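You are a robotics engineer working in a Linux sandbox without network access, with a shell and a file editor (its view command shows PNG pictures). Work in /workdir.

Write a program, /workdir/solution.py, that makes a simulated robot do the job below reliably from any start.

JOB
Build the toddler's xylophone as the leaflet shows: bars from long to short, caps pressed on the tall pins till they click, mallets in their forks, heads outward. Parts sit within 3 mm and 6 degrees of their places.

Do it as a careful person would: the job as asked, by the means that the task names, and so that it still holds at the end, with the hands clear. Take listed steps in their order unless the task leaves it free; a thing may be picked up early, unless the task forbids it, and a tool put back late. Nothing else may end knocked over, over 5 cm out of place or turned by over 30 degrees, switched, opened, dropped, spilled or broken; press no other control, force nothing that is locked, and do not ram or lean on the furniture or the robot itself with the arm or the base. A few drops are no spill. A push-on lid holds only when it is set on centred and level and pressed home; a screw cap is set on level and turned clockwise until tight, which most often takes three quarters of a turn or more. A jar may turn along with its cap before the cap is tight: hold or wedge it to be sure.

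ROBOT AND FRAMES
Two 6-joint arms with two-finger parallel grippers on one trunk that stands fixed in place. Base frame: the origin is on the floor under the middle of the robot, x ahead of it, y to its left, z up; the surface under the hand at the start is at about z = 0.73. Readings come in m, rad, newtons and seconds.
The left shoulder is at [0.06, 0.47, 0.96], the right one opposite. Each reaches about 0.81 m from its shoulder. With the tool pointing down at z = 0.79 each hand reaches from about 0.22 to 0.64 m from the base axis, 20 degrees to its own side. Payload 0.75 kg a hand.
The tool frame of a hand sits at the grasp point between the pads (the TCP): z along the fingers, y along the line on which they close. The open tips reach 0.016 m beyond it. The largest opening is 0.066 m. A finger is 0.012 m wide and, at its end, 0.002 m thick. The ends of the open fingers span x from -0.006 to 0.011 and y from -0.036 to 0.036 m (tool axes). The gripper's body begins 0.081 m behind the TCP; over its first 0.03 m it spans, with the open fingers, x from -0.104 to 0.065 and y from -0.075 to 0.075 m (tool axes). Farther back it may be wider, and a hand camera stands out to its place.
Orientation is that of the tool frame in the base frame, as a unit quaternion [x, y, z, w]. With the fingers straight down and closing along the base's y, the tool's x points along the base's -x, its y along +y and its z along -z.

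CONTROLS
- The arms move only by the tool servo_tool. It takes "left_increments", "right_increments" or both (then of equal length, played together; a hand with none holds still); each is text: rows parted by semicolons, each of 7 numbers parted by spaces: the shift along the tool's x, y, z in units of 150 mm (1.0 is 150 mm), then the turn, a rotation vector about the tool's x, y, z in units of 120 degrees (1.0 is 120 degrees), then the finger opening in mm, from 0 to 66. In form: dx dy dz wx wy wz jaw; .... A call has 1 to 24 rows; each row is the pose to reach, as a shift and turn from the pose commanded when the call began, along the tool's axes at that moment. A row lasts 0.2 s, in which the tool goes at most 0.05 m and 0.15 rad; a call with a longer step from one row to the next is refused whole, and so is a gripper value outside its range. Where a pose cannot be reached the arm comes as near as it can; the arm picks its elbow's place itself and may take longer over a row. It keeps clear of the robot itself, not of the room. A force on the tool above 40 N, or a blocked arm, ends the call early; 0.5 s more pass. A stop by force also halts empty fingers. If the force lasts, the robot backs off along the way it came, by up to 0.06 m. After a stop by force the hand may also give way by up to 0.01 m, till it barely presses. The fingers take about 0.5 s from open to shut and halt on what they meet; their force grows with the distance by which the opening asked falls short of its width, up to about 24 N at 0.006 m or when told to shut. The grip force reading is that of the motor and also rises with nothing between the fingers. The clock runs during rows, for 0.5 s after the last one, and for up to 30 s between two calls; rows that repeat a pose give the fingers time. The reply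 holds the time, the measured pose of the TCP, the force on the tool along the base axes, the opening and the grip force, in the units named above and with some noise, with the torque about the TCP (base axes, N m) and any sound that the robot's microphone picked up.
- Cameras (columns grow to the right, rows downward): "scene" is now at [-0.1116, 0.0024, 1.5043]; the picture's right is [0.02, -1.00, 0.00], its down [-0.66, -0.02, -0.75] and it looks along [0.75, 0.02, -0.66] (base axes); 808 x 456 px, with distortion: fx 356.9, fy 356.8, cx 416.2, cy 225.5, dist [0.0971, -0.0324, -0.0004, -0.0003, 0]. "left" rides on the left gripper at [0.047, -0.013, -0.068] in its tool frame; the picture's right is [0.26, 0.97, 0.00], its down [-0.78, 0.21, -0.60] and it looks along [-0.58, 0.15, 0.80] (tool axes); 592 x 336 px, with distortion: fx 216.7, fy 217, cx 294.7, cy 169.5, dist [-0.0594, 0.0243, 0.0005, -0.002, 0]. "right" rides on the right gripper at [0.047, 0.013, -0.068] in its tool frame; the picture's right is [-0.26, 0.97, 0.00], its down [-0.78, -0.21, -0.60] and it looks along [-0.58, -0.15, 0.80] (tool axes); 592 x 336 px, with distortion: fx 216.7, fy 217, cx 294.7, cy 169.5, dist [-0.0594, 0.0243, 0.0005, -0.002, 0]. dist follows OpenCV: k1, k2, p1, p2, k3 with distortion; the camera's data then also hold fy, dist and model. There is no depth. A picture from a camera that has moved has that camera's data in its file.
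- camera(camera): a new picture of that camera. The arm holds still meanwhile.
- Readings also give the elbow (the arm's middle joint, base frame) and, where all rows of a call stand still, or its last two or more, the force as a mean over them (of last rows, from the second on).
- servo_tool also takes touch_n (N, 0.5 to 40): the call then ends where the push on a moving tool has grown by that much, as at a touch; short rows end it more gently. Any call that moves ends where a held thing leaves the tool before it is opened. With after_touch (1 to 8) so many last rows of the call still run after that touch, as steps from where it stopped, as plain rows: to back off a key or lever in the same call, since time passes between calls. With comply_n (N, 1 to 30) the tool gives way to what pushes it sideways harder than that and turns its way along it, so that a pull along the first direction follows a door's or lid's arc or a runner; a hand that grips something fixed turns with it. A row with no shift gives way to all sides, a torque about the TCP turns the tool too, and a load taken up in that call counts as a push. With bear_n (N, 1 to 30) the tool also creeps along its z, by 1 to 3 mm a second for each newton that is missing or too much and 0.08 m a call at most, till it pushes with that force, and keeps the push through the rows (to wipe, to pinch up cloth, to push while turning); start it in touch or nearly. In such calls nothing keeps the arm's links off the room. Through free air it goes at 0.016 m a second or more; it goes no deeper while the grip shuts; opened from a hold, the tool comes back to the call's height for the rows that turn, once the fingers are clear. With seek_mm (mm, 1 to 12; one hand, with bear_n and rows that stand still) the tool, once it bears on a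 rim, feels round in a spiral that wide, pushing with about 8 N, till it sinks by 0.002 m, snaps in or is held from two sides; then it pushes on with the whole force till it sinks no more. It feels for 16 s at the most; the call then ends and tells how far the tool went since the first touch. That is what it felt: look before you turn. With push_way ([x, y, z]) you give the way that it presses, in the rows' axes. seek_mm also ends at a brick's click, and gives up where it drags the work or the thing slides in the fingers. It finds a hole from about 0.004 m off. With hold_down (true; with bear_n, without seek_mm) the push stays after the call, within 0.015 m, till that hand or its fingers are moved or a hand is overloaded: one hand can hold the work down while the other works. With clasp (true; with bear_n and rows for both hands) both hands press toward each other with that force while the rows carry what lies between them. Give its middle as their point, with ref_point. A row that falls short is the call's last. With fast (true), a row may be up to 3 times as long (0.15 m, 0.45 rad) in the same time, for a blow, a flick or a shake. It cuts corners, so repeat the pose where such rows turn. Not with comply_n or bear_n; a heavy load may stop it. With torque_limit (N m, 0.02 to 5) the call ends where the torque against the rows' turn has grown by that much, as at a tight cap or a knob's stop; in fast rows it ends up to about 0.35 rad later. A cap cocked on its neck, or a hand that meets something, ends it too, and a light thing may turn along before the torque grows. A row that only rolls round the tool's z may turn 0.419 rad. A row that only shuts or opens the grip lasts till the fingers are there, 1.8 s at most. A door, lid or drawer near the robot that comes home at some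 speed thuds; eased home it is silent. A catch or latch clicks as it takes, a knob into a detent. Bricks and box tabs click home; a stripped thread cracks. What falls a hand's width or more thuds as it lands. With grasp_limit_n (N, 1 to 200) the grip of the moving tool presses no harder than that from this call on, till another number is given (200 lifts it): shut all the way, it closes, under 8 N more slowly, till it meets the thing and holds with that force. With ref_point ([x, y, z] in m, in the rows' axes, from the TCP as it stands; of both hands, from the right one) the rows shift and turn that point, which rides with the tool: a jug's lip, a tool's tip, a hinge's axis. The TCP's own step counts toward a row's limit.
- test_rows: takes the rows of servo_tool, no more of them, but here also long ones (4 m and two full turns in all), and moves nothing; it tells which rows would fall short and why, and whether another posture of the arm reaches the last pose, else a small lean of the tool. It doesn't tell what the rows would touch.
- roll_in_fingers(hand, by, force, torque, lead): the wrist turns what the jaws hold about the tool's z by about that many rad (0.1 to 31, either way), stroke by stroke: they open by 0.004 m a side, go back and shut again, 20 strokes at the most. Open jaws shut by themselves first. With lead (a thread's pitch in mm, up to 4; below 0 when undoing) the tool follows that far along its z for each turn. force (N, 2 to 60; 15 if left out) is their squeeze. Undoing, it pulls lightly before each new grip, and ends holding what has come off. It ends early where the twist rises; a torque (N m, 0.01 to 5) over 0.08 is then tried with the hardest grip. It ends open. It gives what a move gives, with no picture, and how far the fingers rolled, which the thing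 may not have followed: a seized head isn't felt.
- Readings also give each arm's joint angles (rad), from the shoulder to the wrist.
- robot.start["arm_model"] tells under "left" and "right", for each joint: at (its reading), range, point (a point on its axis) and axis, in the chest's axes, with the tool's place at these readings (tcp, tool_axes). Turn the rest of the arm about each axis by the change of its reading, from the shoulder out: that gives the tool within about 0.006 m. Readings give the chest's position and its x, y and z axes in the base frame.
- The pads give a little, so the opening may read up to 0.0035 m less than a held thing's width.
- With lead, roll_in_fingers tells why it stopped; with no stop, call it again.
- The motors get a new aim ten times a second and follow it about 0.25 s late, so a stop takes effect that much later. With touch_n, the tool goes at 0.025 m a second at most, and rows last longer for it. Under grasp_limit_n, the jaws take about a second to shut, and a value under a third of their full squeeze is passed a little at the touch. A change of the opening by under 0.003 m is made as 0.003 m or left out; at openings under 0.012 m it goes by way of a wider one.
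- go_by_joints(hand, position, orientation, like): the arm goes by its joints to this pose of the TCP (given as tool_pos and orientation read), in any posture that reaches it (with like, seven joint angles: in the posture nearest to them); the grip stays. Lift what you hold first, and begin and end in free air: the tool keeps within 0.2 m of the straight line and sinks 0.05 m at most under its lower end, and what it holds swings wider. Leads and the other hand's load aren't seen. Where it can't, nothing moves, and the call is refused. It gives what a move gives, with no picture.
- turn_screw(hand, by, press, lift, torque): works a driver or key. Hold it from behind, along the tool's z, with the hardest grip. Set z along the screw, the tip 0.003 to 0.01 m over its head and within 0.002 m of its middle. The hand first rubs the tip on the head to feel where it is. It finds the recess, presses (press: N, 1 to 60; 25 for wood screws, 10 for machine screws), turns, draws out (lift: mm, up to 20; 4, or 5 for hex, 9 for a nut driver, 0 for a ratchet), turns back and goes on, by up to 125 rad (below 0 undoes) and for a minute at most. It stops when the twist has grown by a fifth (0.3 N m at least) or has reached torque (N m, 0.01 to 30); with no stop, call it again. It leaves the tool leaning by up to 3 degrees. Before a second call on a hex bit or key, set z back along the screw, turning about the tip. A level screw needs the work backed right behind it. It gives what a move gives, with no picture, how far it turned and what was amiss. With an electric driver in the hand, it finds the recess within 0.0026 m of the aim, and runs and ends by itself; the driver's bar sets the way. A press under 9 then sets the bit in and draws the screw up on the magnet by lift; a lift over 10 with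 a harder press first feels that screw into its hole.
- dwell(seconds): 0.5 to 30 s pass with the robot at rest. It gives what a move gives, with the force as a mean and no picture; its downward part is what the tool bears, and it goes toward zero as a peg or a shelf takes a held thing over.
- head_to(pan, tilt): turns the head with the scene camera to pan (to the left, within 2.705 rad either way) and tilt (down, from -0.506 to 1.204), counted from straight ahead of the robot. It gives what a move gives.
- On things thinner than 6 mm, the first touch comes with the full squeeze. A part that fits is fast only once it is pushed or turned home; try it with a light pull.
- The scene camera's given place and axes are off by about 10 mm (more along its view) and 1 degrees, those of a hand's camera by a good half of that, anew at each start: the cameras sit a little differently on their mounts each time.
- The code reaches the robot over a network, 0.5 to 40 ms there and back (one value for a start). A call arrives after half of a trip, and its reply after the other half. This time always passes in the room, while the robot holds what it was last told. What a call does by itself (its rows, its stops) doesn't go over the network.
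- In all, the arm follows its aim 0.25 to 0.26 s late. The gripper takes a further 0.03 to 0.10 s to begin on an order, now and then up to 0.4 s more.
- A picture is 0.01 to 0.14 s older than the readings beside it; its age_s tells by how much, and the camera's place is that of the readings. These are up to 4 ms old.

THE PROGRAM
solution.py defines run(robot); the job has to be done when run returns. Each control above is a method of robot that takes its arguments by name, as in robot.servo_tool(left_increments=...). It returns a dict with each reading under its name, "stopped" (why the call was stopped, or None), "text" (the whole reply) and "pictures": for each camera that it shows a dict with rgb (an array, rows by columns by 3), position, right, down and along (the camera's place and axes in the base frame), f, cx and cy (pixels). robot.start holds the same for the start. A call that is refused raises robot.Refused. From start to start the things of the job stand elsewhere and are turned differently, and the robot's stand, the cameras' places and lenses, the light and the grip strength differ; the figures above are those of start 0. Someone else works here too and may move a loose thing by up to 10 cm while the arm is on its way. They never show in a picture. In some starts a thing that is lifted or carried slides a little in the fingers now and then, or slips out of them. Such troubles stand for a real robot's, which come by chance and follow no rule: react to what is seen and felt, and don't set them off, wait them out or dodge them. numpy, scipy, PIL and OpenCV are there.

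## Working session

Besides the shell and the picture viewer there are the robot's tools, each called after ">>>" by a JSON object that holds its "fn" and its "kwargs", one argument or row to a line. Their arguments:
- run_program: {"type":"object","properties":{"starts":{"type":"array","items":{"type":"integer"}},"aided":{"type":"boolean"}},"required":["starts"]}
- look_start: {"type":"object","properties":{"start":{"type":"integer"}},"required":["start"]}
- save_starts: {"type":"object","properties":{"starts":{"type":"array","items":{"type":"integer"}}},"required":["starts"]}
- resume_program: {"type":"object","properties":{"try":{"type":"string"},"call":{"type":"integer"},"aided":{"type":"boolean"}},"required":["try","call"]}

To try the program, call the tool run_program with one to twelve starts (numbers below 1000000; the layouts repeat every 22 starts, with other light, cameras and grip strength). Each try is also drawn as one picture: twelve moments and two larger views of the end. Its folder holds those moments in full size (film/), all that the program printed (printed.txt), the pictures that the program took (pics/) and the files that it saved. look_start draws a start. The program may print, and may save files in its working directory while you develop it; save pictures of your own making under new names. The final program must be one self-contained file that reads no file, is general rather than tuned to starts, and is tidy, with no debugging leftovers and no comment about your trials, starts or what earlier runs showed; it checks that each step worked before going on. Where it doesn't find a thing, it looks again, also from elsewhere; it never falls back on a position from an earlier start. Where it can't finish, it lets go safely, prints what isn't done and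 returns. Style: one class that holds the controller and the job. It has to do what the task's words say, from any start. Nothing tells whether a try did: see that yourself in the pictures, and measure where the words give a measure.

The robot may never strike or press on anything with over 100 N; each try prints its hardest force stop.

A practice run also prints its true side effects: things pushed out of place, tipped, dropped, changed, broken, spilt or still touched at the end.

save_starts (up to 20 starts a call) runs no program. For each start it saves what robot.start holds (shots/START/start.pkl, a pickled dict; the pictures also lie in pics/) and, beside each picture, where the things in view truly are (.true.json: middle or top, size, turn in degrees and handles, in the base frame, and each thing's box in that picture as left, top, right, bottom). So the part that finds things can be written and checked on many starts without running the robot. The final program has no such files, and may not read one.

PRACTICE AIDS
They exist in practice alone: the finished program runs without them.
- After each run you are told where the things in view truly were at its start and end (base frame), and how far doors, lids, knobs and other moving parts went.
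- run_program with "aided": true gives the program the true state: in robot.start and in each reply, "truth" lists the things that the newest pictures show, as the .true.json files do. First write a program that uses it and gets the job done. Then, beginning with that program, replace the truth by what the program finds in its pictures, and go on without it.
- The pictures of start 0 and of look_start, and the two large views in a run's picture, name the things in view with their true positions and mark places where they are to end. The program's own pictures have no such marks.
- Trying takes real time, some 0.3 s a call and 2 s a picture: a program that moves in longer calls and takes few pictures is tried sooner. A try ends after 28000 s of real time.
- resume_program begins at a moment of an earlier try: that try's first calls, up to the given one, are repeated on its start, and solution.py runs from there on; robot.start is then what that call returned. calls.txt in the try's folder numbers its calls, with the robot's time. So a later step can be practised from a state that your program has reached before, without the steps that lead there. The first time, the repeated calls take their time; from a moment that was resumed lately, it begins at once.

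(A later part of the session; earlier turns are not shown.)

```bash
cd /workdir; cat src/c_vision.py src/d_control.py
```

```text
# ---------------------------------------------------------------- pictures

def make_view(picture, T, balance):
    """A picture with its lens and the camera's pose T; `free` marks what the hand doesn't hide."""
    image = picture["rgb"].astype(np.float32) * np.float32(balance)
    return SimpleNamespace(image=image, T=T, free=np.ones(image.shape[:2], np.uint8),
                           focal=np.array([picture["f"], picture["fy"]]),
                           centre=np.array([picture["cx"], picture["cy"]]), lens=picture["dist"])


def project(view, points):
    """Pixels of points given in the camera's axes."""
    depth = np.maximum(points[..., 2], 1e-4)
    x, y = points[..., 0] / depth, points[..., 1] / depth
    r = np.minimum(x * x + y * y, 4)
    k1, k2, p1, p2, k3 = view.lens
    gain = 1 + r * (k1 + r * (k2 + r * k3))
    bent = np.stack([x * gain + 2 * p1 * x * y + p2 * (r + 2 * x * x),
                     y * gain + p1 * (r + 2 * y * y) + 2 * p2 * x * y], -1)
    return np.clip(bent * view.focal + view.centre, -1e4, 1e4)


def pixels_of(view, points):
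    return project(view, apply(inv(view.T), points))


def on_level(view, pixels, height):
    """The points at that height which the pixels show."""
    normalized = (np.float64(pixels).reshape(-1, 1, 2) - view.centre) / view.focal
    rays = cv2.undistortPoints(normalized, np.eye(3), np.asarray(view.lens))[:, 0]
    rays = np.c_[rays, np.ones(len(rays))] @ view.T[:3, :3].T
    return view.T[:3, 3] + rays * ((height - view.T[2, 3]) / np.minimum(rays[:, 2], -0.02))[:, None]


def sample(image, pixels, smooth=cv2.INTER_CUBIC):
    if not pixels.size:
        return np.zeros(pixels.shape[:-1] + image.shape[2:], image.dtype)
    rows = np.float32(pixels).reshape(-1, pixels.shape[-2], 2)
    values = cv2.remap(image, rows, None, smooth, borderMode=cv2.BORDER_REPLICATE)
    return values.reshape(pixels.shape[:-1] + image.shape[2:])


def in_sight(view, pixels):
    size = np.array(view.free.shape[::-1])
    inside = ((pixels > 3) & (pixels < size - 4)).all(-1)
    return inside & (sample(view.free, pixels, cv2.INTER_NEAREST) > 0)


def hide(view, corners, margin=3):
    """Marks the convex thing with these corners, in the camera's axes, as being in the way."""
    points = corners[:, None] + (corners - corners[:, None]) * np.linspace(0, 0.5, 9)[:, None, None, None]
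    points = points.reshape(-1, 3)
    points = points[length(points[:, :2]) < 2.5 * points[:, 2]]
    if len(points) > 2:
        outline = cv2.convexHull(np.int32(np.round(project(view, points))))
        cv2.fillConvexPoly(view.free, outline, 0)
        cv2.polylines(view.free, [outline], True, 0, 2 * margin)


def shadowed(points, eye, boxes):
    """Which points lie behind one of the boxes, seen from the eye."""
    if not boxes:
        return np.zeros(len(points), bool)
    back = inv(np.array([b.T for b in boxes]))
    half = np.array([b.half for b in boxes])[:, None] + MM
    start = apply(back, points)
    ray = unit(apply(back, eye[None]) - start) + 1e-9
    first, second = (-half - start) / ray, (half - start) / ray
    enter, leave = np.minimum(first, second).max(-1), np.maximum(first, second).min(-1)
    return ((enter < leave) & (leave > 3 * MM)).any(0)


def traced(view, outline, T, boxes):
    """The outline's rows that no box hides, with their pixels and outward normals."""
    to_camera = inv(view.T) @ T
    rows = outline(inv(to_camera)[:3, 3])
    rows = rows[~shadowed(apply(T, rows[:, :3]), view.T[:3, 3], boxes)]
    pixels = project(view, apply(to_camera, rows[:, :3]))
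    along, out = (project(view, apply(to_camera, rows[:, :3] + 1e-4 * rows[:, k:k + 3])) - pixels for k in (3, 6))
    normals = unit(along)[:, ::-1] * [1, -1]
    return rows, pixels, normals * np.where((normals * out).sum(1) < 0, -1, 1)[:, None]


def steepness(change, mixes):
    return np.where(mixes.any(-1), (change * mixes).sum(-1), length(change) * 0.7)


def find_edges(image, pixels, normals, mixes, reach):
    """Looks along each normal for the nearest strong edge: its offset in pixels, and if there is one."""
    steps = np.arange(-reach - 1.5, reach + 1.51, 0.25)
    line = pixels[:, None] + normals[:, None] * steps[:, None]
    profile = np.mean([sample(image, line + k * normals[:, None, ::-1] * [1, -1]) for k in (-0.8, 0, 0.8)], 0)
    slope = ndimage.gaussian_filter1d(profile, 2, axis=1, order=1) * 4
    strength = steepness(slope, mixes[:, None])
    peak = (strength[:, 5:-5] >= strength[:, 4:-6]) & (strength[:, 5:-5] >= strength[:, 6:-4])
    weighted = strength[:, 5:-5] * peak * np.exp(-0.5 * (steps[5:-5] / reach) ** 2)
    best, each = np.argmax(weighted, 1) + 5, np.arange(len(pixels))
    before, top, after = (strength[each, best + k] for k in (-1, 0, 1))
    offsets = steps[best] + 0.25 * np.clip(0.5 * (before - after) / (before - 2 * top + after - 1e-9), -1, 1)
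    return offsets, (weighted.max(1) > 0) & (top > 5)


def fit_outline(views, outline, expected, covariance, reaches, start=None, boxes=()):
    """Moves a thing's pose till its outline lies on the edges in the views.

    The covariance, in the thing's own axes, tells how far it may be from the expected pose.
    The result has the pose, its covariance, the number and share of the points that agree,
    and the strain: the squared distance from the expected pose in standard deviations.
    """
    T = expected if start is None else start
    prior = inv(covariance)
    information, count, total = prior, 0, 1
    for reach in reaches:
        slopes, offsets, total = [np.zeros((0, 6))], [np.zeros(0)], 0
        for view in views:
            rows, pixels, normals = traced(view, outline, T, boxes)
            keep = in_sight(view, pixels)
            if keep.sum() < 3:
                continue
            rows, pixels, normals = rows[keep], pixels[keep], normals[keep]
            offset, found = find_edges(view.image, pixels, normals, rows[:, 9:], reach)
            to_camera = inv(view.T) @ T
            pull = np.stack([((project(view, apply(to_camera, rows[:, :3] + 1e-5 * axis)) - pixels) * normals).sum(1)
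                             for axis in (EX, EY, EZ)], -1) / 1e-5
            slopes.append(np.c_[pull, np.cross(rows[:, :3], pull)][found])
            offsets.append(offset[found])
            total += len(rows)
        slopes, offsets = np.vstack(slopes), np.concatenate(offsets)
        astray, step = to_twist(inv(expected) @ T), np.zeros(6)
        for scale in (2, 1, 0.5, 0.3, 0.3):
            weights = 1 / (1 + ((offsets - slopes @ step) / (scale * reach)) ** 2) / (0.3 + 0.2 * reach) ** 2
            information = slopes.T @ (slopes * weights[:, None]) + prior
            step = np.linalg.solve(information, slopes.T @ (weights * offsets) - prior @ astray)
        T = T @ from_twist(step)
        count = int((abs(offsets - slopes @ step) < 0.7).sum())
    return SimpleNamespace(T=T, covariance=inv(information), count=count, share=count / max(total, 1),
                           strain=(astray + step) @ prior @ (astray + step))


def best_placements(views, outline, candidates, count=1, blur=2.5):
    """Of poses that are turned much alike, those that lay the outline on the strongest edges."""
    scores = np.zeros(len(candidates))
    for view in views:
        rows, _, normals = traced(view, outline, candidates[len(candidates) // 2], ())
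        every = max(1, len(rows) // 120)
        rows, across = rows[::every], blur * normals[::every]
        soft = cv2.GaussianBlur(view.image, (0, 0), blur)
        for first in range(0, len(candidates), 4000):
            pixels = project(view, apply(inv(view.T) @ candidates[first:first + 4000], rows[:, :3]))
            rise = sample(soft, pixels + across, cv2.INTER_LINEAR) - sample(soft, pixels - across, cv2.INTER_LINEAR)
            strength = np.sqrt(np.clip(steepness(rise, rows[:, 9:]), 0, 60))
            scores[first:first + 4000] += (strength * in_sight(view, pixels)).sum(1)
    best = []
    for _ in range(count):
        best.append(candidates[np.argmax(scores)])
        scores[length(candidates[:, :3, 3] - best[-1][:3, 3]) < 0.02] = 0
    return best


# ---------------------------------------------------------------- finding the parts

def colouring(rgb):
    """Hue in degrees, chroma and saturation."""
    red, green, blue = np.moveaxis(rgb, -1, 0)
    first, second = red - (green + blue) / 2, 0.866 * (green - blue)
    return np.degrees(np.arctan2(second, first)), np.hypot(first, second), 1 - rgb.min(-1) / (rgb.max(-1) + 1)


def hue_gap(first, second):
    return abs((first - second + 180) % 360 - 180)


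def colour_at(view, points):
    """The middling colour of those of the points that are in sight, or None."""
    pixels = pixels_of(view, points)
    pixels = pixels[in_sight(view, pixels)]
    return np.median(sample(view.image, pixels, cv2.INTER_LINEAR), 0) if len(pixels) > 2 else None


def patches(view, mask, height):
    """The patches of a mask, laid on a level: middle, heading, length, width and area of each."""
    mask = cv2.morphologyEx(np.uint8(mask) & view.free, cv2.MORPH_OPEN, np.ones((3, 3), np.uint8))
    for contour in cv2.findContours(mask, cv2.RETR_EXTERNAL, cv2.CHAIN_APPROX_SIMPLE)[0]:
        if cv2.contourArea(contour) > 20:
            points = np.float32(on_level(view, contour, height)[:, :2] / MM)
            middle, sides, angle = cv2.minAreaRect(points)
            if length(np.array(middle) * MM - view.T[:2, 3]) < 1.7 * (view.T[2, 3] - height):
                yield SimpleNamespace(middle=np.array(middle) * MM, heading=(angle + 90 * (sides[1] > sides[0])) * DEG,
                                      long=max(sides) * MM, wide=min(sides) * MM, area=cv2.contourArea(points) * MM ** 2)


def bar_named(view, index, T):
    """Tells whether a bar at T would show that bar's colour."""
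    facing = 5 * MM * unit(apply(inv(T), view.T[:3, 3]) * [0, 1, 1])
    colour = colour_at(view, apply(T, facing + grid(np.linspace(-0.45, 0.45, 24) * BAR_LENGTH[index], (-5 * MM, 5 * MM), [0])))
    if colour is None:
        return False
    hue, chroma, saturation = colouring(colour)
    gaps = np.hypot(hue_gap(hue, BAR_HUES) / 12, (saturation - BAR_SATURATIONS) / 0.3)
    return gaps.argmin() == index and gaps.min() < 2.5 and chroma > 0.45 * BAR_CHROMAS[index]


def bar_guesses(view, index, floor):
    """Poses where patches of the bar's colour and shape lie, best first."""
    hue, chroma, _ = view.colours
    near = hue_gap(hue, BAR_HUES[index]) < (11, 8, 9, 30, 22, 16, 35, 18)[index]
    guesses, full = [], BAR_LENGTH[index]
    for level in (1.1, 0.9, 0.72, 0.55, 0.4):
        for patch in patches(view, near & (chroma > level * BAR_CHROMAS[index]), BAR_THICKNESS):
            if 0.04 < patch.long < full + 0.025 and 0.009 < patch.wide < 0.045 and patch.area > 0.6 * patch.long * patch.wide:
                guesses.append((abs(patch.long - full) / 3 + abs(patch.wide - BAR_WIDTH), patch))
    taken = []
    for _, patch in sorted(guesses, key=lambda guess: guess[0]):
        if all(length(patch.middle - other) > 0.025 for other in taken):
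            taken.append(patch.middle)
            roll, rise = (90 * DEG, BAR_WIDTH) if patch.wide < 0.017 else (0, BAR_THICKNESS)
            top = on_level(view, pixels_of(view, np.r_[patch.middle, BAR_THICKNESS]), floor(patch.middle) + rise)[0]
            slack = max(full - patch.long, 0) / 2 + 6 * MM
            moves = grid(np.arange(-slack, slack, 1.5 * MM), np.arange(-6, 7, 1.5) * MM, np.arange(-4, 5, 2) * DEG)
            around = flat(*top - rise / 2 * EZ, patch.heading) @ pose(about(EZ, moves[:, 2]) @ about(EX, roll), moves * [1, 1, 0])
            yield best_placements([view], partial(bar_outline, index), around, blur=1.3)[0]


def cap_coloured(view, T):
    """Tells whether a cap at T would be whitish, and stand out from what is round it."""
    across = ring(np.zeros(3), 1, count=16)[:, :3] @ view.T[:3, :3].T
    inside = colour_at(view, T[:3, 3] + 5 * MM * across)
    pixels = pixels_of(view, T[:3, 3] + 15 * MM * across)
    if inside is None or not (inside[2] > 0.7 * inside[1] > 60 and 0.82 * inside[0] < inside[1] < 1.1 * inside[0]):
        return False
    return (length(sample(view.image, pixels, cv2.INTER_LINEAR) - inside) > 25).mean() > 0.7


def cap_guesses(view, floor):
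    """Places of whitish spots of a cap's size."""
    white, taken = view.smooth.min(-1), []
    pale = view.colours[2] < 0.33
    for level in (95, 120, 145, 170):
        for patch in patches(view, pale & (white > level), CAP_HEIGHT / 2):
            if 9 * MM < patch.wide < 24 * MM and patch.long < 40 * MM and all(length(patch.middle - other) > 0.012 for other in taken):
                taken.append(patch.middle)
                seen = pixels_of(view, np.r_[patch.middle, CAP_HEIGHT / 2])
                yield on_level(view, seen, floor(patch.middle) + CAP_HEIGHT / 2)[0]


def hole_shown(view, T):
    """Looks at the end of a cap that faces the camera: is its middle darker than all of its rim? None if it can't be seen."""
    eye = apply(inv(T), view.T[:3, 3])
    middle = np.copysign(CAP_HEIGHT / 2, eye[2]) * EZ
    if abs(unit(eye - middle)[2]) < 0.35 or not in_sight(view, pixels_of(view, apply(T, [middle])))[0]:
        return None
    inner, rim = (sample(view.image, pixels_of(view, apply(T, points))).sum(-1)
                  for points in (middle + grid(*[np.arange(-2, 2.1, 0.5) * MM] * 2, [0]), ring(middle, 5 * MM)[:, :3]))
    return bool(inner.min() < 0.78 * np.sort(rim)[1])


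def cap_upset(view, T):
    """Tells whether the end of a cap that faces the camera shows it to be the other way round."""
    hole = hole_shown(view, T)
    return hole is not None and hole == (apply(inv(T), view.T[:3, 3])[2] > 0)


def mallet_guesses(view, floor):
    """Poses of mallets with their heads amid red and their handles on strips of wood, best first."""
    hue, chroma, saturation = view.colours
    red = ndimage.binary_fill_holes((hue_gap(hue, 6) < 13) & (saturation > 0.5) & (chroma > 45))
    inward = cv2.distanceTransform(np.uint8(red), cv2.DIST_L2, 5)
    pixels = np.argwhere(((inward > np.maximum(4, ndimage.maximum_filter(inward, 7) - 1.5)) * view.free)[::2, ::2])[:, ::-1] * 2
    wood = np.float32((hue_gap(hue, 34) < 14) & (saturation > 0.2) & (saturation < 0.68))
    yaws = about(EZ, np.arange(0, 360, 2) * DEG)
    strips = grid(-np.arange(0.02, 0.145, 0.008), (0, 0.01, -0.01), [0]) @ np.swapaxes(yaws, 1, 2)
    guesses = []
    for pixel in pixels:
        beneath = floor(on_level(view, pixel, FORK_SEAT)[0])
        for height in [beneath + FORK_SEAT] + [BAR_SEAT + FORK_SEAT] * (beneath == PLATE_TOP):
            head = on_level(view, pixel, height)[0]
            radius = inward[pixel[1], pixel[0]] * length(head - view.T[:3, 3]) / view.focal[0]
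            if 7 * MM < radius < 26 * MM and length((head - view.T[:3, 3])[:2]) < 1.7 * (view.T[2, 3] - height):
                spots = pixels_of(view, head + strips)
                colours = sample(view.smooth, spots, cv2.INTER_LINEAR).reshape(len(yaws), -1, 3, 3)
< truncated lines 282-413 >
...pply(inv(self.frame()), np.r_[spot[:2], 0])
        if PLATE_NEAR < x < PLATE_FAR + PLATE_TAPER * y and abs(y) < PLATE_HALF_WIDTH:
            return PLATE_TOP
        return 0.0 if (abs(apply(inv(self.mat.T), np.r_[spot[:2], 0])) < self.mat.half)[:2].all() else TABLE

    def on_frame(self, spot):
        return self.floor(spot) == PLATE_TOP

    def floor_boxes(self):
        return [box(shift(0.5, 0, TABLE - 0.05), [1, 1, 0.05]), self.mat]

    def part_boxes(self, but=None):
        known = [part for part in self.parts if part is not but and self.where(part) is not None]
        return [b for part in known for b in moved(self.where(part), part.boxes)]

    def obstacles(self, but=None):
        return self.furniture + moved(self.frame(), plate_boxes() + frame_boxes()) + self.part_boxes(but)

    def surroundings(self, part, sunk=1.5 * MM):
        """What a hand that holds the part must keep clear of. The fingers may touch the table."""
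        return self.obstacles(part) + moved(shift(z=-sunk), self.floor_boxes())

    # ------------------------------------------------------------ moving

    def call(self, control, **arguments):
        try:
            reply = getattr(self.robot, control)(**arguments)
        except self.robot.Refused as refusal:
            raise Setback(f"{control} was refused: {refusal}") from None
        if "left_tool_pos" in reply:
            self.reading = reply
        self.listen(str(reply.get("heard", "")))
        return reply

    def listen(self, sounds):
        """A cap snaps as it goes home, and pops if it comes off again. It is the one that a hand is at."""
        if "snap" in sounds or "pop" in sounds:
            tips = apply(inv(self.frame()), [apply(self.tool(hand), PAD) for hand in HANDS])
            gaps = [length(tips - place.seat[:3, 3]).min() if place.kind == "cap" else np.inf for place in self.places]
            if min(gaps) < 0.05:
                self.places[np.argmin(gaps)].clicked = sounds.rfind("snap") > sounds.rfind("pop")

    def move(self, hand, rows):
        """Plays joint commands, one to a row."""
        rows = np.vstack([self.command[hand], np.clip(rows, JOINT_LOW - JOINT_SPARE, JOINT_HIGH + JOINT_SPARE)])
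        rows = np.vstack([np.linspace(a, b, 2 + int(stride(forward(hand, np.array([a, b])))[0] / 2.4))[1:] for a, b in zip(rows, rows[1:])])
        for first in range(0, len(rows), 24):
            poses = forward(hand, np.vstack([self.command[hand], rows[first:first + 24]]))
            steps = to_twist(inv(poses[0]) @ poses[1:]) / np.repeat([0.15, 120 * DEG], 3)
            text = "; ".join(" ".join(f"{v:.6f}" for v in step) + f" {self.jaw[hand] / MM:.1f}" for step in steps)
            reply = self.call("servo_tool", **{hand + "_increments": text}, fast=bool(stride(poses).max() > 0.98))
            self.command[hand] = rows[first:first + 24][-1].copy()
            if reply["stopped"] or "out of reach" in reply["text"]:
                self.command[hand], self.anchored[hand] = self.joints(hand), False
                raise Setback(f"a move was cut short: {reply['stopped'] or 'out of reach'}")

    def set_jaw(self, hand, opening):
        self.jaw[hand] = opening
        self.move(hand, [self.command[hand]])

    def anchor(self, hand):
        """Gives the arm an absolute command, so that the increments that follow count from a known pose."""
        q = self.command[hand]
        T = forward(hand, q)
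        like = (q - JOINT_ZERO) * joint_signs(hand)
        with suppress(Setback):
            self.call("go_by_joints", hand=hand, position=T[:3, 3].tolist(),
                      orientation=Rotation.from_matrix(T[:3, :3]).as_quat().tolist(), like=np.insert(like, 2, 0).tolist())
            self.anchored[hand] = True

    def follow(self, hand, waypoints, pace):
        """Runs through joint readings, leading each joint by its trail. Pace 1 is 0.2 m a second."""
        corners = np.vstack([self.joints(hand), waypoints])
        at = np.linspace(0, len(corners) - 1, 40 * len(corners))
        path = np.stack([np.interp(at, np.arange(len(corners)), column) for column in corners.T], -1)
        effort = np.maximum(stride(forward(hand, path)) / 0.85, abs(np.diff(path, axis=0)).max(1) / 0.2) / pace
        done = np.r_[0, np.cumsum(effort + 1e-9)]
        ramp = np.ones(1)
        while ramp.sum() < done[-1] or (pace > 1 and len(ramp) < 3):
            count = np.arange(len(ramp) + 1) + 1
            ramp = np.minimum(1, np.minimum(count, count[::-1]) / (1 + pace))
        marks = np.r_[0, np.cumsum(ramp)] / ramp.sum() * done[-1]
        path = np.stack([np.interp(marks, done, column) for column in path.T], -1)
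        back, forth = self.trails[hand][:, None] * sagging(path)
        lead, rows = np.clip(self.command[hand] - path[0], back[0], forth[0]), []
        for k in range(1, len(path)):
            way = (path[k] - path[k - 1]) * len(path)
            lead = np.where(way > 0.0005, forth[k], np.where(way < -0.0005, back[k], lead))
            if k == 1 and abs(path[0] + lead - self.command[hand])[:3].max() > 0.004:
                rows.append(path[0] + lead)
            rows.append(path[k] + lead)
        self.move(hand, rows + rows[-1:])

    def travel(self, hand, goal):
        """Takes the hand through free air to a pose, by the lowest way that keeps clear of everything."""
        if not self.anchored[hand]:
            self.anchor(hand)
        self.correction[hand] = np.eye(4)
        start, end = self.joints(hand), np.clip(self.joints_for(hand, goal), JOINT_LOW, JOINT_HIGH)
        part, boxes = self.held[hand], self.floor_boxes() + self.obstacles()
        pieces = np.concatenate([finger_pieces(max(self.jaw[hand], self.reading[hand + "_grip_width"])), body_pieces(hand)])
        if part:
            pieces = np.concatenate([pieces, corners_of(moved(part.in_hand, part.boxes))])
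        ends = clearances(pieces, self.tool_at(hand, np.array([start, end])), boxes)
        ways = []
        for height in (0, 0.03, 0.06, 0.1, 0.15, 0.21):
            corners = np.array([start, raised(hand, start, height), raised(hand, end, height), end])
            path = np.vstack([np.linspace(a, b, n) for a, b, n in zip(corners, corners[1:], (4, 30, 4))])
            poses = self.tool_at(hand, path)
            wanted = np.minimum(0.025, np.min([gap - 2 * MM + 0.1 * length(poses[:, :3, 3] - T[:3, 3])
                                               for gap, T in zip(ends, poses[[0, -1]])], 0))
            ways.append(((clearances(pieces, poses, boxes) - wanted).min(), corners))
            if ways[-1][0] >= 0:
                break
        self.follow(hand, max(ways, key=lambda way: way[0])[1][1:], 1.3 if part else 2.0)

    def park(self, hand):
        if length(self.tool(hand)[:3, 3] - lookout(hand, PARKING)[:3, 3]) > 0.05:
            self.travel(hand, lookout(hand, PARKING))

    def rise(self, hand, height):
        """Moves the tool straight up."""
        start = self.joints(hand)
        poses = pose(np.eye(3), np.outer([0.25, 0.5, 0.75, 1], height * EZ)) @ self.tool_at(hand, start)
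        self.follow(hand, self.joints_for(hand, poses, start[5]), 0.3)

    def land(self, hand, goal, points=(PAD,), tolerance=np.inf):
        """Settles the tool at a pose nearby, till these points of it are sideways within the tolerance.

        The joints stick, so small corrections are lost. Each attempt therefore swings them all back
        and ends with the same move from above, which also leaves them ready to go on downward.
        """
        goal_read = inv(self.correction[hand]) @ goal
        wanted, above = self.joints_for(hand, np.array([goal_read, shift(z=0.04) @ goal_read]), self.joints(hand)[5])
        swing = np.copysign(np.maximum(abs(above - wanted), [0.022, 0.055, 0.035, 0.028, 0.028, 0.028]), above - wanted)
        way, scale = (np.int8(swing < 0), np.arange(6)), sagging(wanted)
        for attempt in range(6):
            aim = wanted + self.trails[hand][way] * scale
            self.move(hand, aim + np.outer([0.7, 1, 1, 0.7, 0.45, 0.25, 0.1, 0, 0], swing))
            lead = np.clip((self.command[hand] - self.joints(hand)) / scale, -0.06, 0.03)
            self.trails[hand][way] += (0.4 if attempt else 0.7) * (lead - self.trails[hand][way])
            miss = apply(self.tool(hand), points) - apply(goal, points)
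            if length(miss[:, :2]).max() < tolerance * (1 + 0.15 * attempt) and abs(miss[:, 2]).max() < 3 * MM + tolerance:
                break

    def slide(self, hand, way, step=1.5 * MM):
        """Moves the command along a straight way."""
        start = self.joints(hand)
        spots = np.linspace(np.zeros(3), way, 2 + int(length(way) / step))
        path = self.joints_for(hand, pose(np.eye(3), spots) @ self.tool_at(hand, start), start[5])
        self.move(hand, self.command[hand] + path[1:] - path[0])

    def lower_to(self, hand, height, point=PAD, step=1.5 * MM):
        """Lowers a point of the tool to a height, or a little way against what stops it. Returns how far it is short."""
        short = apply(self.tool(hand), point)[2] - height
        for attempt in range(3):
            if short < 0.8 * MM or (attempt and self.reading[hand + "_contact_force"][2] > 12):
                break
            self.slide(hand, -EZ * (min(short, 3 * MM) if attempt else short), step)
            short = apply(self.tool(hand), point)[2] - height
        return short

    def press(self, hand, place, forces):
        """Presses straight down with these forces in turn, till the cap of the place clicks.

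        The joints are soft, so each is commanded ahead by as much as its share of the force bends it.
        """
        heights = apply(forward(hand, self.joints(hand) + 1e-6 * np.eye(7, 6, -1)), [PAD])[:, 0, 2]
        give = (heights[0] - heights[1:]) / 1e-6 / JOINT_STIFFNESS
        lead, height = self.command[hand] - self.joints(hand), apply(self.tool(hand), PAD)[2]

        def bear(force):
            self.move(hand, np.linspace(self.command[hand], self.joints(hand) + lead + force * give, 4)[[1, 2, 3, 3]])

        self.doubt[self.FRAME_STATE, self.FRAME_STATE] += np.diag([1.5 * MM, 1.5 * MM, 0.3 * DEG]) ** 2
        for force in forces:
            bear(force)
            felt, sunk = self.reading[hand + "_contact_force"][2], height - apply(self.tool(hand), PAD)[2]
            self.note("press", force, self.reading[hand + "_contact_force"], sunk * 1000)
            if place.clicked or felt > 33 or sunk > 9 * MM:
                break
        bear(0)

    # ------------------------------------------------------------ looking

    def look(self, hand):
        picture = self.call("camera", camera=hand)["pictures"][hand]
        view = make_view(picture, self.tool(hand) @ self.camera_mount(hand), self.balance[hand])
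        view.hand, view.q, view.jaw = hand, self.joints(hand), self.reading[hand + "_grip_width"]
        self.cover_fingers(view)
        return view

    def look_from(self, hand, T):
        self.travel(hand, T)
        return self.look(hand)

    def cover_fingers(self, view):
        view.free[:] = 1
        for piece in finger_pieces(view.jaw):
            hide(view, apply(inv(self.camera_mount(view.hand)), piece))

    def find_mount(self, views):
        """Measures where a camera sits on its hand from the outline of the open fingers."""
        hand = views[0].hand
        views = [SimpleNamespace(**{**vars(view), "T": MOUNT[hand], "free": np.ones_like(view.free)}) for view in views]
        steps = np.arange(-16.5, 17, 1.5) * MM
        outline = partial(finger_outline, views[0].jaw)
        start = best_placements(views, outline, pose(np.eye(3), grid(steps, steps, steps)), blur=2)[0]
        fit = fit_outline(views, outline, np.eye(4), spread(5, 0.35), (5, 4, 3, 2, 1.5, 1.5), start)
        self.mount[hand] = inv(fit.T) @ MOUNT[hand]

    def sight_frame(self, view, search=False, least=0.5):
        """Fits the frame in a view and refines the estimates by it. Tells whether the frame was found."""
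        hand, arm, held = view.hand, self.ARM_STATE[view.hand], self.held[view.hand]
        for corners in corners_of(moved(inv(self.camera_mount(hand)) @ held.in_hand, held.boxes)) if held else ():
            hide(view, corners)

        def camera(state):
            return self.tool_at(hand, view.q, state) @ self.camera_mount(hand, state)

        view.T, frame = camera(self.state), self.frame()
        slopes = np.array([to_twist(inv(frame) @ view.T @ inv(camera(state)) @ self.frame(state))
                           for state in self.state + 1e-6 * np.eye(33)]).T / 1e-6
        play = slopes[:, arm][:, 9:] @ spread(0.6, 0.2) @ slopes[:, arm][:, 9:].T
        loosened = self.doubt + np.diag(np.r_[np.zeros(30), self.FRAME_DOUBT * (1 if search else 0.1)] ** 2)
        seated = [part for part in self.parts if part.seat is not None]
        outline = partial(frame_outline, [place.part for place in self.places if place.done])
        riding = frame_boxes() + [b for part in seated for b in moved(part.seat, part.boxes)]
        lying = [b for part in self.parts if part.T is not None for b in moved(part.T, part.boxes)]

        def fitted(start, doubt, reaches):
            return fit_outline([view], outline, frame, slopes @ doubt @ slopes.T + play, reaches, start,
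                               lying + moved(start, riding))

        fits = [fitted(frame, loosened, (4, 3, 2, 1.5))]
        if fits[0].share < 0.85:
            fits.append(fitted(fitted(frame, loosened, (10, 8, 6)).T, loosened, (4, 3, 2, 1.5)))
        if search and max(fit.share for fit in fits) < 0.8:
            steps = np.arange(-0.14, 0.141, 0.004)
            moves = grid(steps, steps, np.arange(-15, 16, 3) * DEG)
            for start in best_placements([view], outline, frame @ pose(about(EZ, moves[:, 2]), moves * [1, 1, 0]), 6):
                fits.append(fitted(fitted(start, loosened, (8, 6, 5)).T, loosened, (4, 3, 2, 1.5)))
        fit = max(fits, key=lambda fit: fit.count * fit.share ** 2)
        change = to_twist(inv(frame) @ fit.T)
        surprised = change @ np.linalg.solve(slopes @ self.doubt @ slopes.T + play + fit.covariance, change) > 40
        if fit.share < max(least, 0.65 * surprised) or fit.count < (100 if search else 50 if surprised else 15):
            return False
        if surprised:
            self.doubt = loosened
        fit, covariance = fitted(fit.T, self.doubt, (1.5,)), slopes @ self.doubt @ slopes.T + play
        gain = self.doubt @ slopes.T @ inv(covariance)
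        self.state = self.state + gain @ to_twist(inv(frame) @ fit.T)
        self.doubt = self.doubt - gain @ (covariance - fit.covariance) @ gain.T
        view.T = self.frame() @ inv(fit.T) @ view.T
        self.correction[hand] = view.T @ inv(camera(self.state))
        self.note("frame", view, fit)
        return True

    def note(self, *what):
        pass
```

```bash
cd /workdir; sed -n 278,330p src/c_vision.py; sed -n 1,92p src/d_control.py
```

```text
            radius = inward[pixel[1], pixel[0]] * length(head - view.T[:3, 3]) / view.focal[0]
            if 7 * MM < radius < 26 * MM and length((head - view.T[:3, 3])[:2]) < 1.7 * (view.T[2, 3] - height):
                spots = pixels_of(view, head + strips)
                colours = sample(view.smooth, spots, cv2.INTER_LINEAR).reshape(len(yaws), -1, 3, 3)
                contrast = np.minimum(length(colours[:, :, 1:] - colours[:, :, :1]).min(-1), 50)
                scores = (np.where(sample(wood, spots[:, ::3], cv2.INTER_LINEAR) > 0.5, contrast, -20) * in_sight(view, spots[:, ::3])).mean(1)
                guesses.append((scores.max(), pose(yaws[scores.argmax()], head)))
    taken = []
    moves = grid(np.arange(-6, 7, 1.5) * MM, np.arange(-4, 5) * MM, np.arange(-3, 4) * DEG)
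    for score, T in sorted(guesses, key=lambda guess: -guess[0]):
        if score > 12 and len(taken) < 4 and all(length(T[:3, 3] - other) > 0.02 for other in taken):
            taken.append(T[:3, 3])
            yield best_placements([view], mallet_outline, T @ pose(about(EZ, moves[:, 2]), moves * [1, 1, 0]), blur=1.3)[0]


def mallet_coloured(view, T):
    colour = colour_at(view, T[:3, 3] + ring(np.zeros(3), 7 * MM)[:, :3] @ view.T[:3, :3].T)
    return colour is None or bool(hue_gap(colouring(colour)[0], 6) < 15 and colouring(colour)[2] > 0.4)


def looks_like(view, part, T):
    if part.kind == "bar":
        return bar_named(view, part.index, T)
    return cap_coloured(view, T) if part.kind == "cap" else mallet_coloured(view, T)


def guesses_for(view, part, floor):
    if not hasattr(view, "colours"):
        view.smooth = cv2.GaussianBlur(view.image, (0, 0), 1)
        view.colours = colouring(view.smooth)
    if part.kind == "bar":
        return bar_guesses(view, part.index, floor)
    return (shift(*spot) for spot in cap_guesses(view, floor)) if part.kind == "cap" else mallet_guesses(view, floor)


def top_view(views, spots):
    """The middling colour that the views show at each spot of a level; zero where none shows it."""
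    layers = []
    for view in views:
        pixels = pixels_of(view, spots.reshape(-1, 3)).reshape(spots.shape[:-1] + (2,))
        seen = in_sight(view, pixels) & (length(spots[..., :2] - view.T[:2, 3]) < 1.4 * view.T[2, 3])
        layers.append(np.ma.array(sample(view.image, pixels, cv2.INTER_LINEAR), mask=np.repeat(~seen[..., None], 3, -1)))
    return np.ma.median(np.ma.stack(layers), 0).filled(0)


def box_round(points, low, high):
    """The least upright box round the points, with its x nearest to the world's."""
    middle, sides, angle = cv2.minAreaRect(np.float32(points[:, :2]))
    quarters = int(round(angle / 90))
    return box(flat(*middle, (low + high) / 2, (angle - 90 * quarters) * DEG), np.r_[np.roll(sides, quarters), high - low] / 2)


# ---------------------------------------------------------------- the controller and the job

# Where the left hand goes to look: azimuth and tilt in degrees, then x, y and z. The right one mirrors it.
FRAME_LOOKOUTS = ((0, 36, 0.50, 0.08, 0.20), (0, 36, 0.53, 0.07, 0.12), (-5, 50, 0.45, 0.10, 0.14), (-15, 15, 0.50, 0.14, 0.15))
PARKING = (5, 30, 0.36, 0.35, 0.26)
SIDE_LOOKOUTS = ((0, 36, 0.57, 0.30, 0.21), (-15, 45, 0.64, 0.38, 0.19), (30, 36, 0.52, 0.48, 0.22), PARKING)
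PATIENCE = 3        # setbacks with a part in the hand before it is put down and taken anew
AWKWARD = 8         # the cost of a route above which a part is better pushed elsewhere first


class Setback(Exception):
    """A step didn't work out; the job looks at things afresh and goes on."""


class XylophoneBuilder:
    # What is estimated: for each arm its joint offsets, its base's place and its camera's mount,
    # and then the frame's x, y and heading.
    ARM_STATE = {"left": slice(0, 15), "right": slice(15, 30)}
    FRAME_STATE = slice(30, 33)
    ARM_DOUBT = np.r_[np.array([2, 2, 2, 3.5, 3.5, 3.5]) * DEG, np.array([2, 2, 6]) * MM, [0.5 * MM] * 3, [0.3 * DEG] * 3]
    FRAME_DOUBT = np.array([0.03, 0.03, 5 * DEG])

    def __init__(self, robot):
        self.robot = robot
        self.reading = robot.start
        self.command = {hand: self.joints(hand) for hand in HANDS}
        self.jaw = {hand: 66 * MM for hand in HANDS}
        # How far each joint's command leads it when the joint has turned back and when it has turned forth.
        self.trails = {hand: np.array([[-6, -33, -22, -7, -5, -7], [6, -7, -4, 7, 4, 7]]) * 0.001 for hand in HANDS}
        self.correction = {hand: np.eye(4) for hand in HANDS}
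        self.anchored = {hand: False for hand in HANDS}
        self.held = {hand: None for hand in HANDS}
        self.mount = dict(MOUNT)
        self.balance = {hand: np.ones(3) for hand in HANDS}
        self.state = np.r_[np.zeros(30), 0.5, 0, 0]
        self.doubt = np.diag(np.r_[self.ARM_DOUBT, self.ARM_DOUBT, self.FRAME_DOUBT] ** 2)
        self.mat = box(shift(0.55, 0, TABLE), [0.2, 0.5, -TABLE])
        self.furniture = [TRUNK_PLATE, leaflet_box(self.mat)]
        self.last_seen = None
        self.mishaps = []       # the tool's poses at the setbacks and pushes for the present place
        self.places = new_places()
        self.parts = [new_part(place.kind, place.index if place.kind == "bar" else None) for place in self.places]

    # ------------------------------------------------------------ where things are

    def joints(self, hand):
        """The joint angles as the motors read them, made finer by the reading of the tool's pose."""
        q = np.delete(self.reading[hand + "_joint angles"], 2) * joint_signs(hand) + JOINT_ZERO
        read = pose(Rotation.from_quat(self.reading[hand + "_orientation"]).as_matrix(), self.reading[hand + "_tool_pos"])
        misses = to_twist(inv(read) @ forward(hand, q + 1e-6 * np.eye(7, 6, -1))) * np.repeat([12, 1], 3)
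        slopes = (misses[1:] - misses[0]).T / 1e-6
        return q - np.linalg.solve(slopes.T @ slopes + np.eye(6), slopes.T @ misses[0])

    def tool_at(self, hand, q, state=None):
        """Where the tool truly is when the motors read q."""
        arm = (self.state if state is None else state)[self.ARM_STATE[hand]]
        return shift(*(arm[6:9] - MAT_HEIGHT * EZ)) @ forward(hand, q + arm[:6])

    def joints_for(self, hand, T, near=0.0):
        """What the motors read when the tool is at T, with the wrist rolled to within half a turn of `near`."""
        arm = self.state[self.ARM_STATE[hand]]
        q = inverse(hand, shift(*(MAT_HEIGHT * EZ - arm[6:9])) @ T)
        out_of_reach = q[..., 2] <= 0
        q = q - arm[:6]
        q[..., 2] = np.where(out_of_reach, np.minimum(q[..., 2], 0), q[..., 2])
        q[..., 5] = near + (q[..., 5] - near + np.pi) % (2 * np.pi) - np.pi
        return q

    def tool(self, hand):
        return self.correction[hand] @ self.tool_at(hand, self.joints(hand))

    def camera_mount(self, hand, state=None):
        return from_twist((self.state if state is None else state)[self.ARM_STATE[hand]][9:]) @ self.mount[hand]

    def frame(self, state=None):
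        x, y, yaw = (self.state if state is None else state)[self.FRAME_STATE]
        return flat(x, y, 0, yaw)

    def where(self, part):
        return part.T if part.seat is None else self.frame() @ part.seat

    def floor(self, spot):
        """The height of what a loose thing lies on there."""
        x, y, _ = apply(inv(self.frame()), np.r_[spot[:2], 0])
        if PLATE_NEAR < x < PLATE_FAR + PLATE_TAPER * y and abs(y) < PLATE_HALF_WIDTH:
            return PLATE_TOP
        return 0.0 if (abs(apply(inv(self.mat.T), np.r_[spot[:2], 0])) < self.mat.half)[:2].all() else TABLE

    def on_frame(self, spot):
        return self.floor(spot) == PLATE_TOP
```

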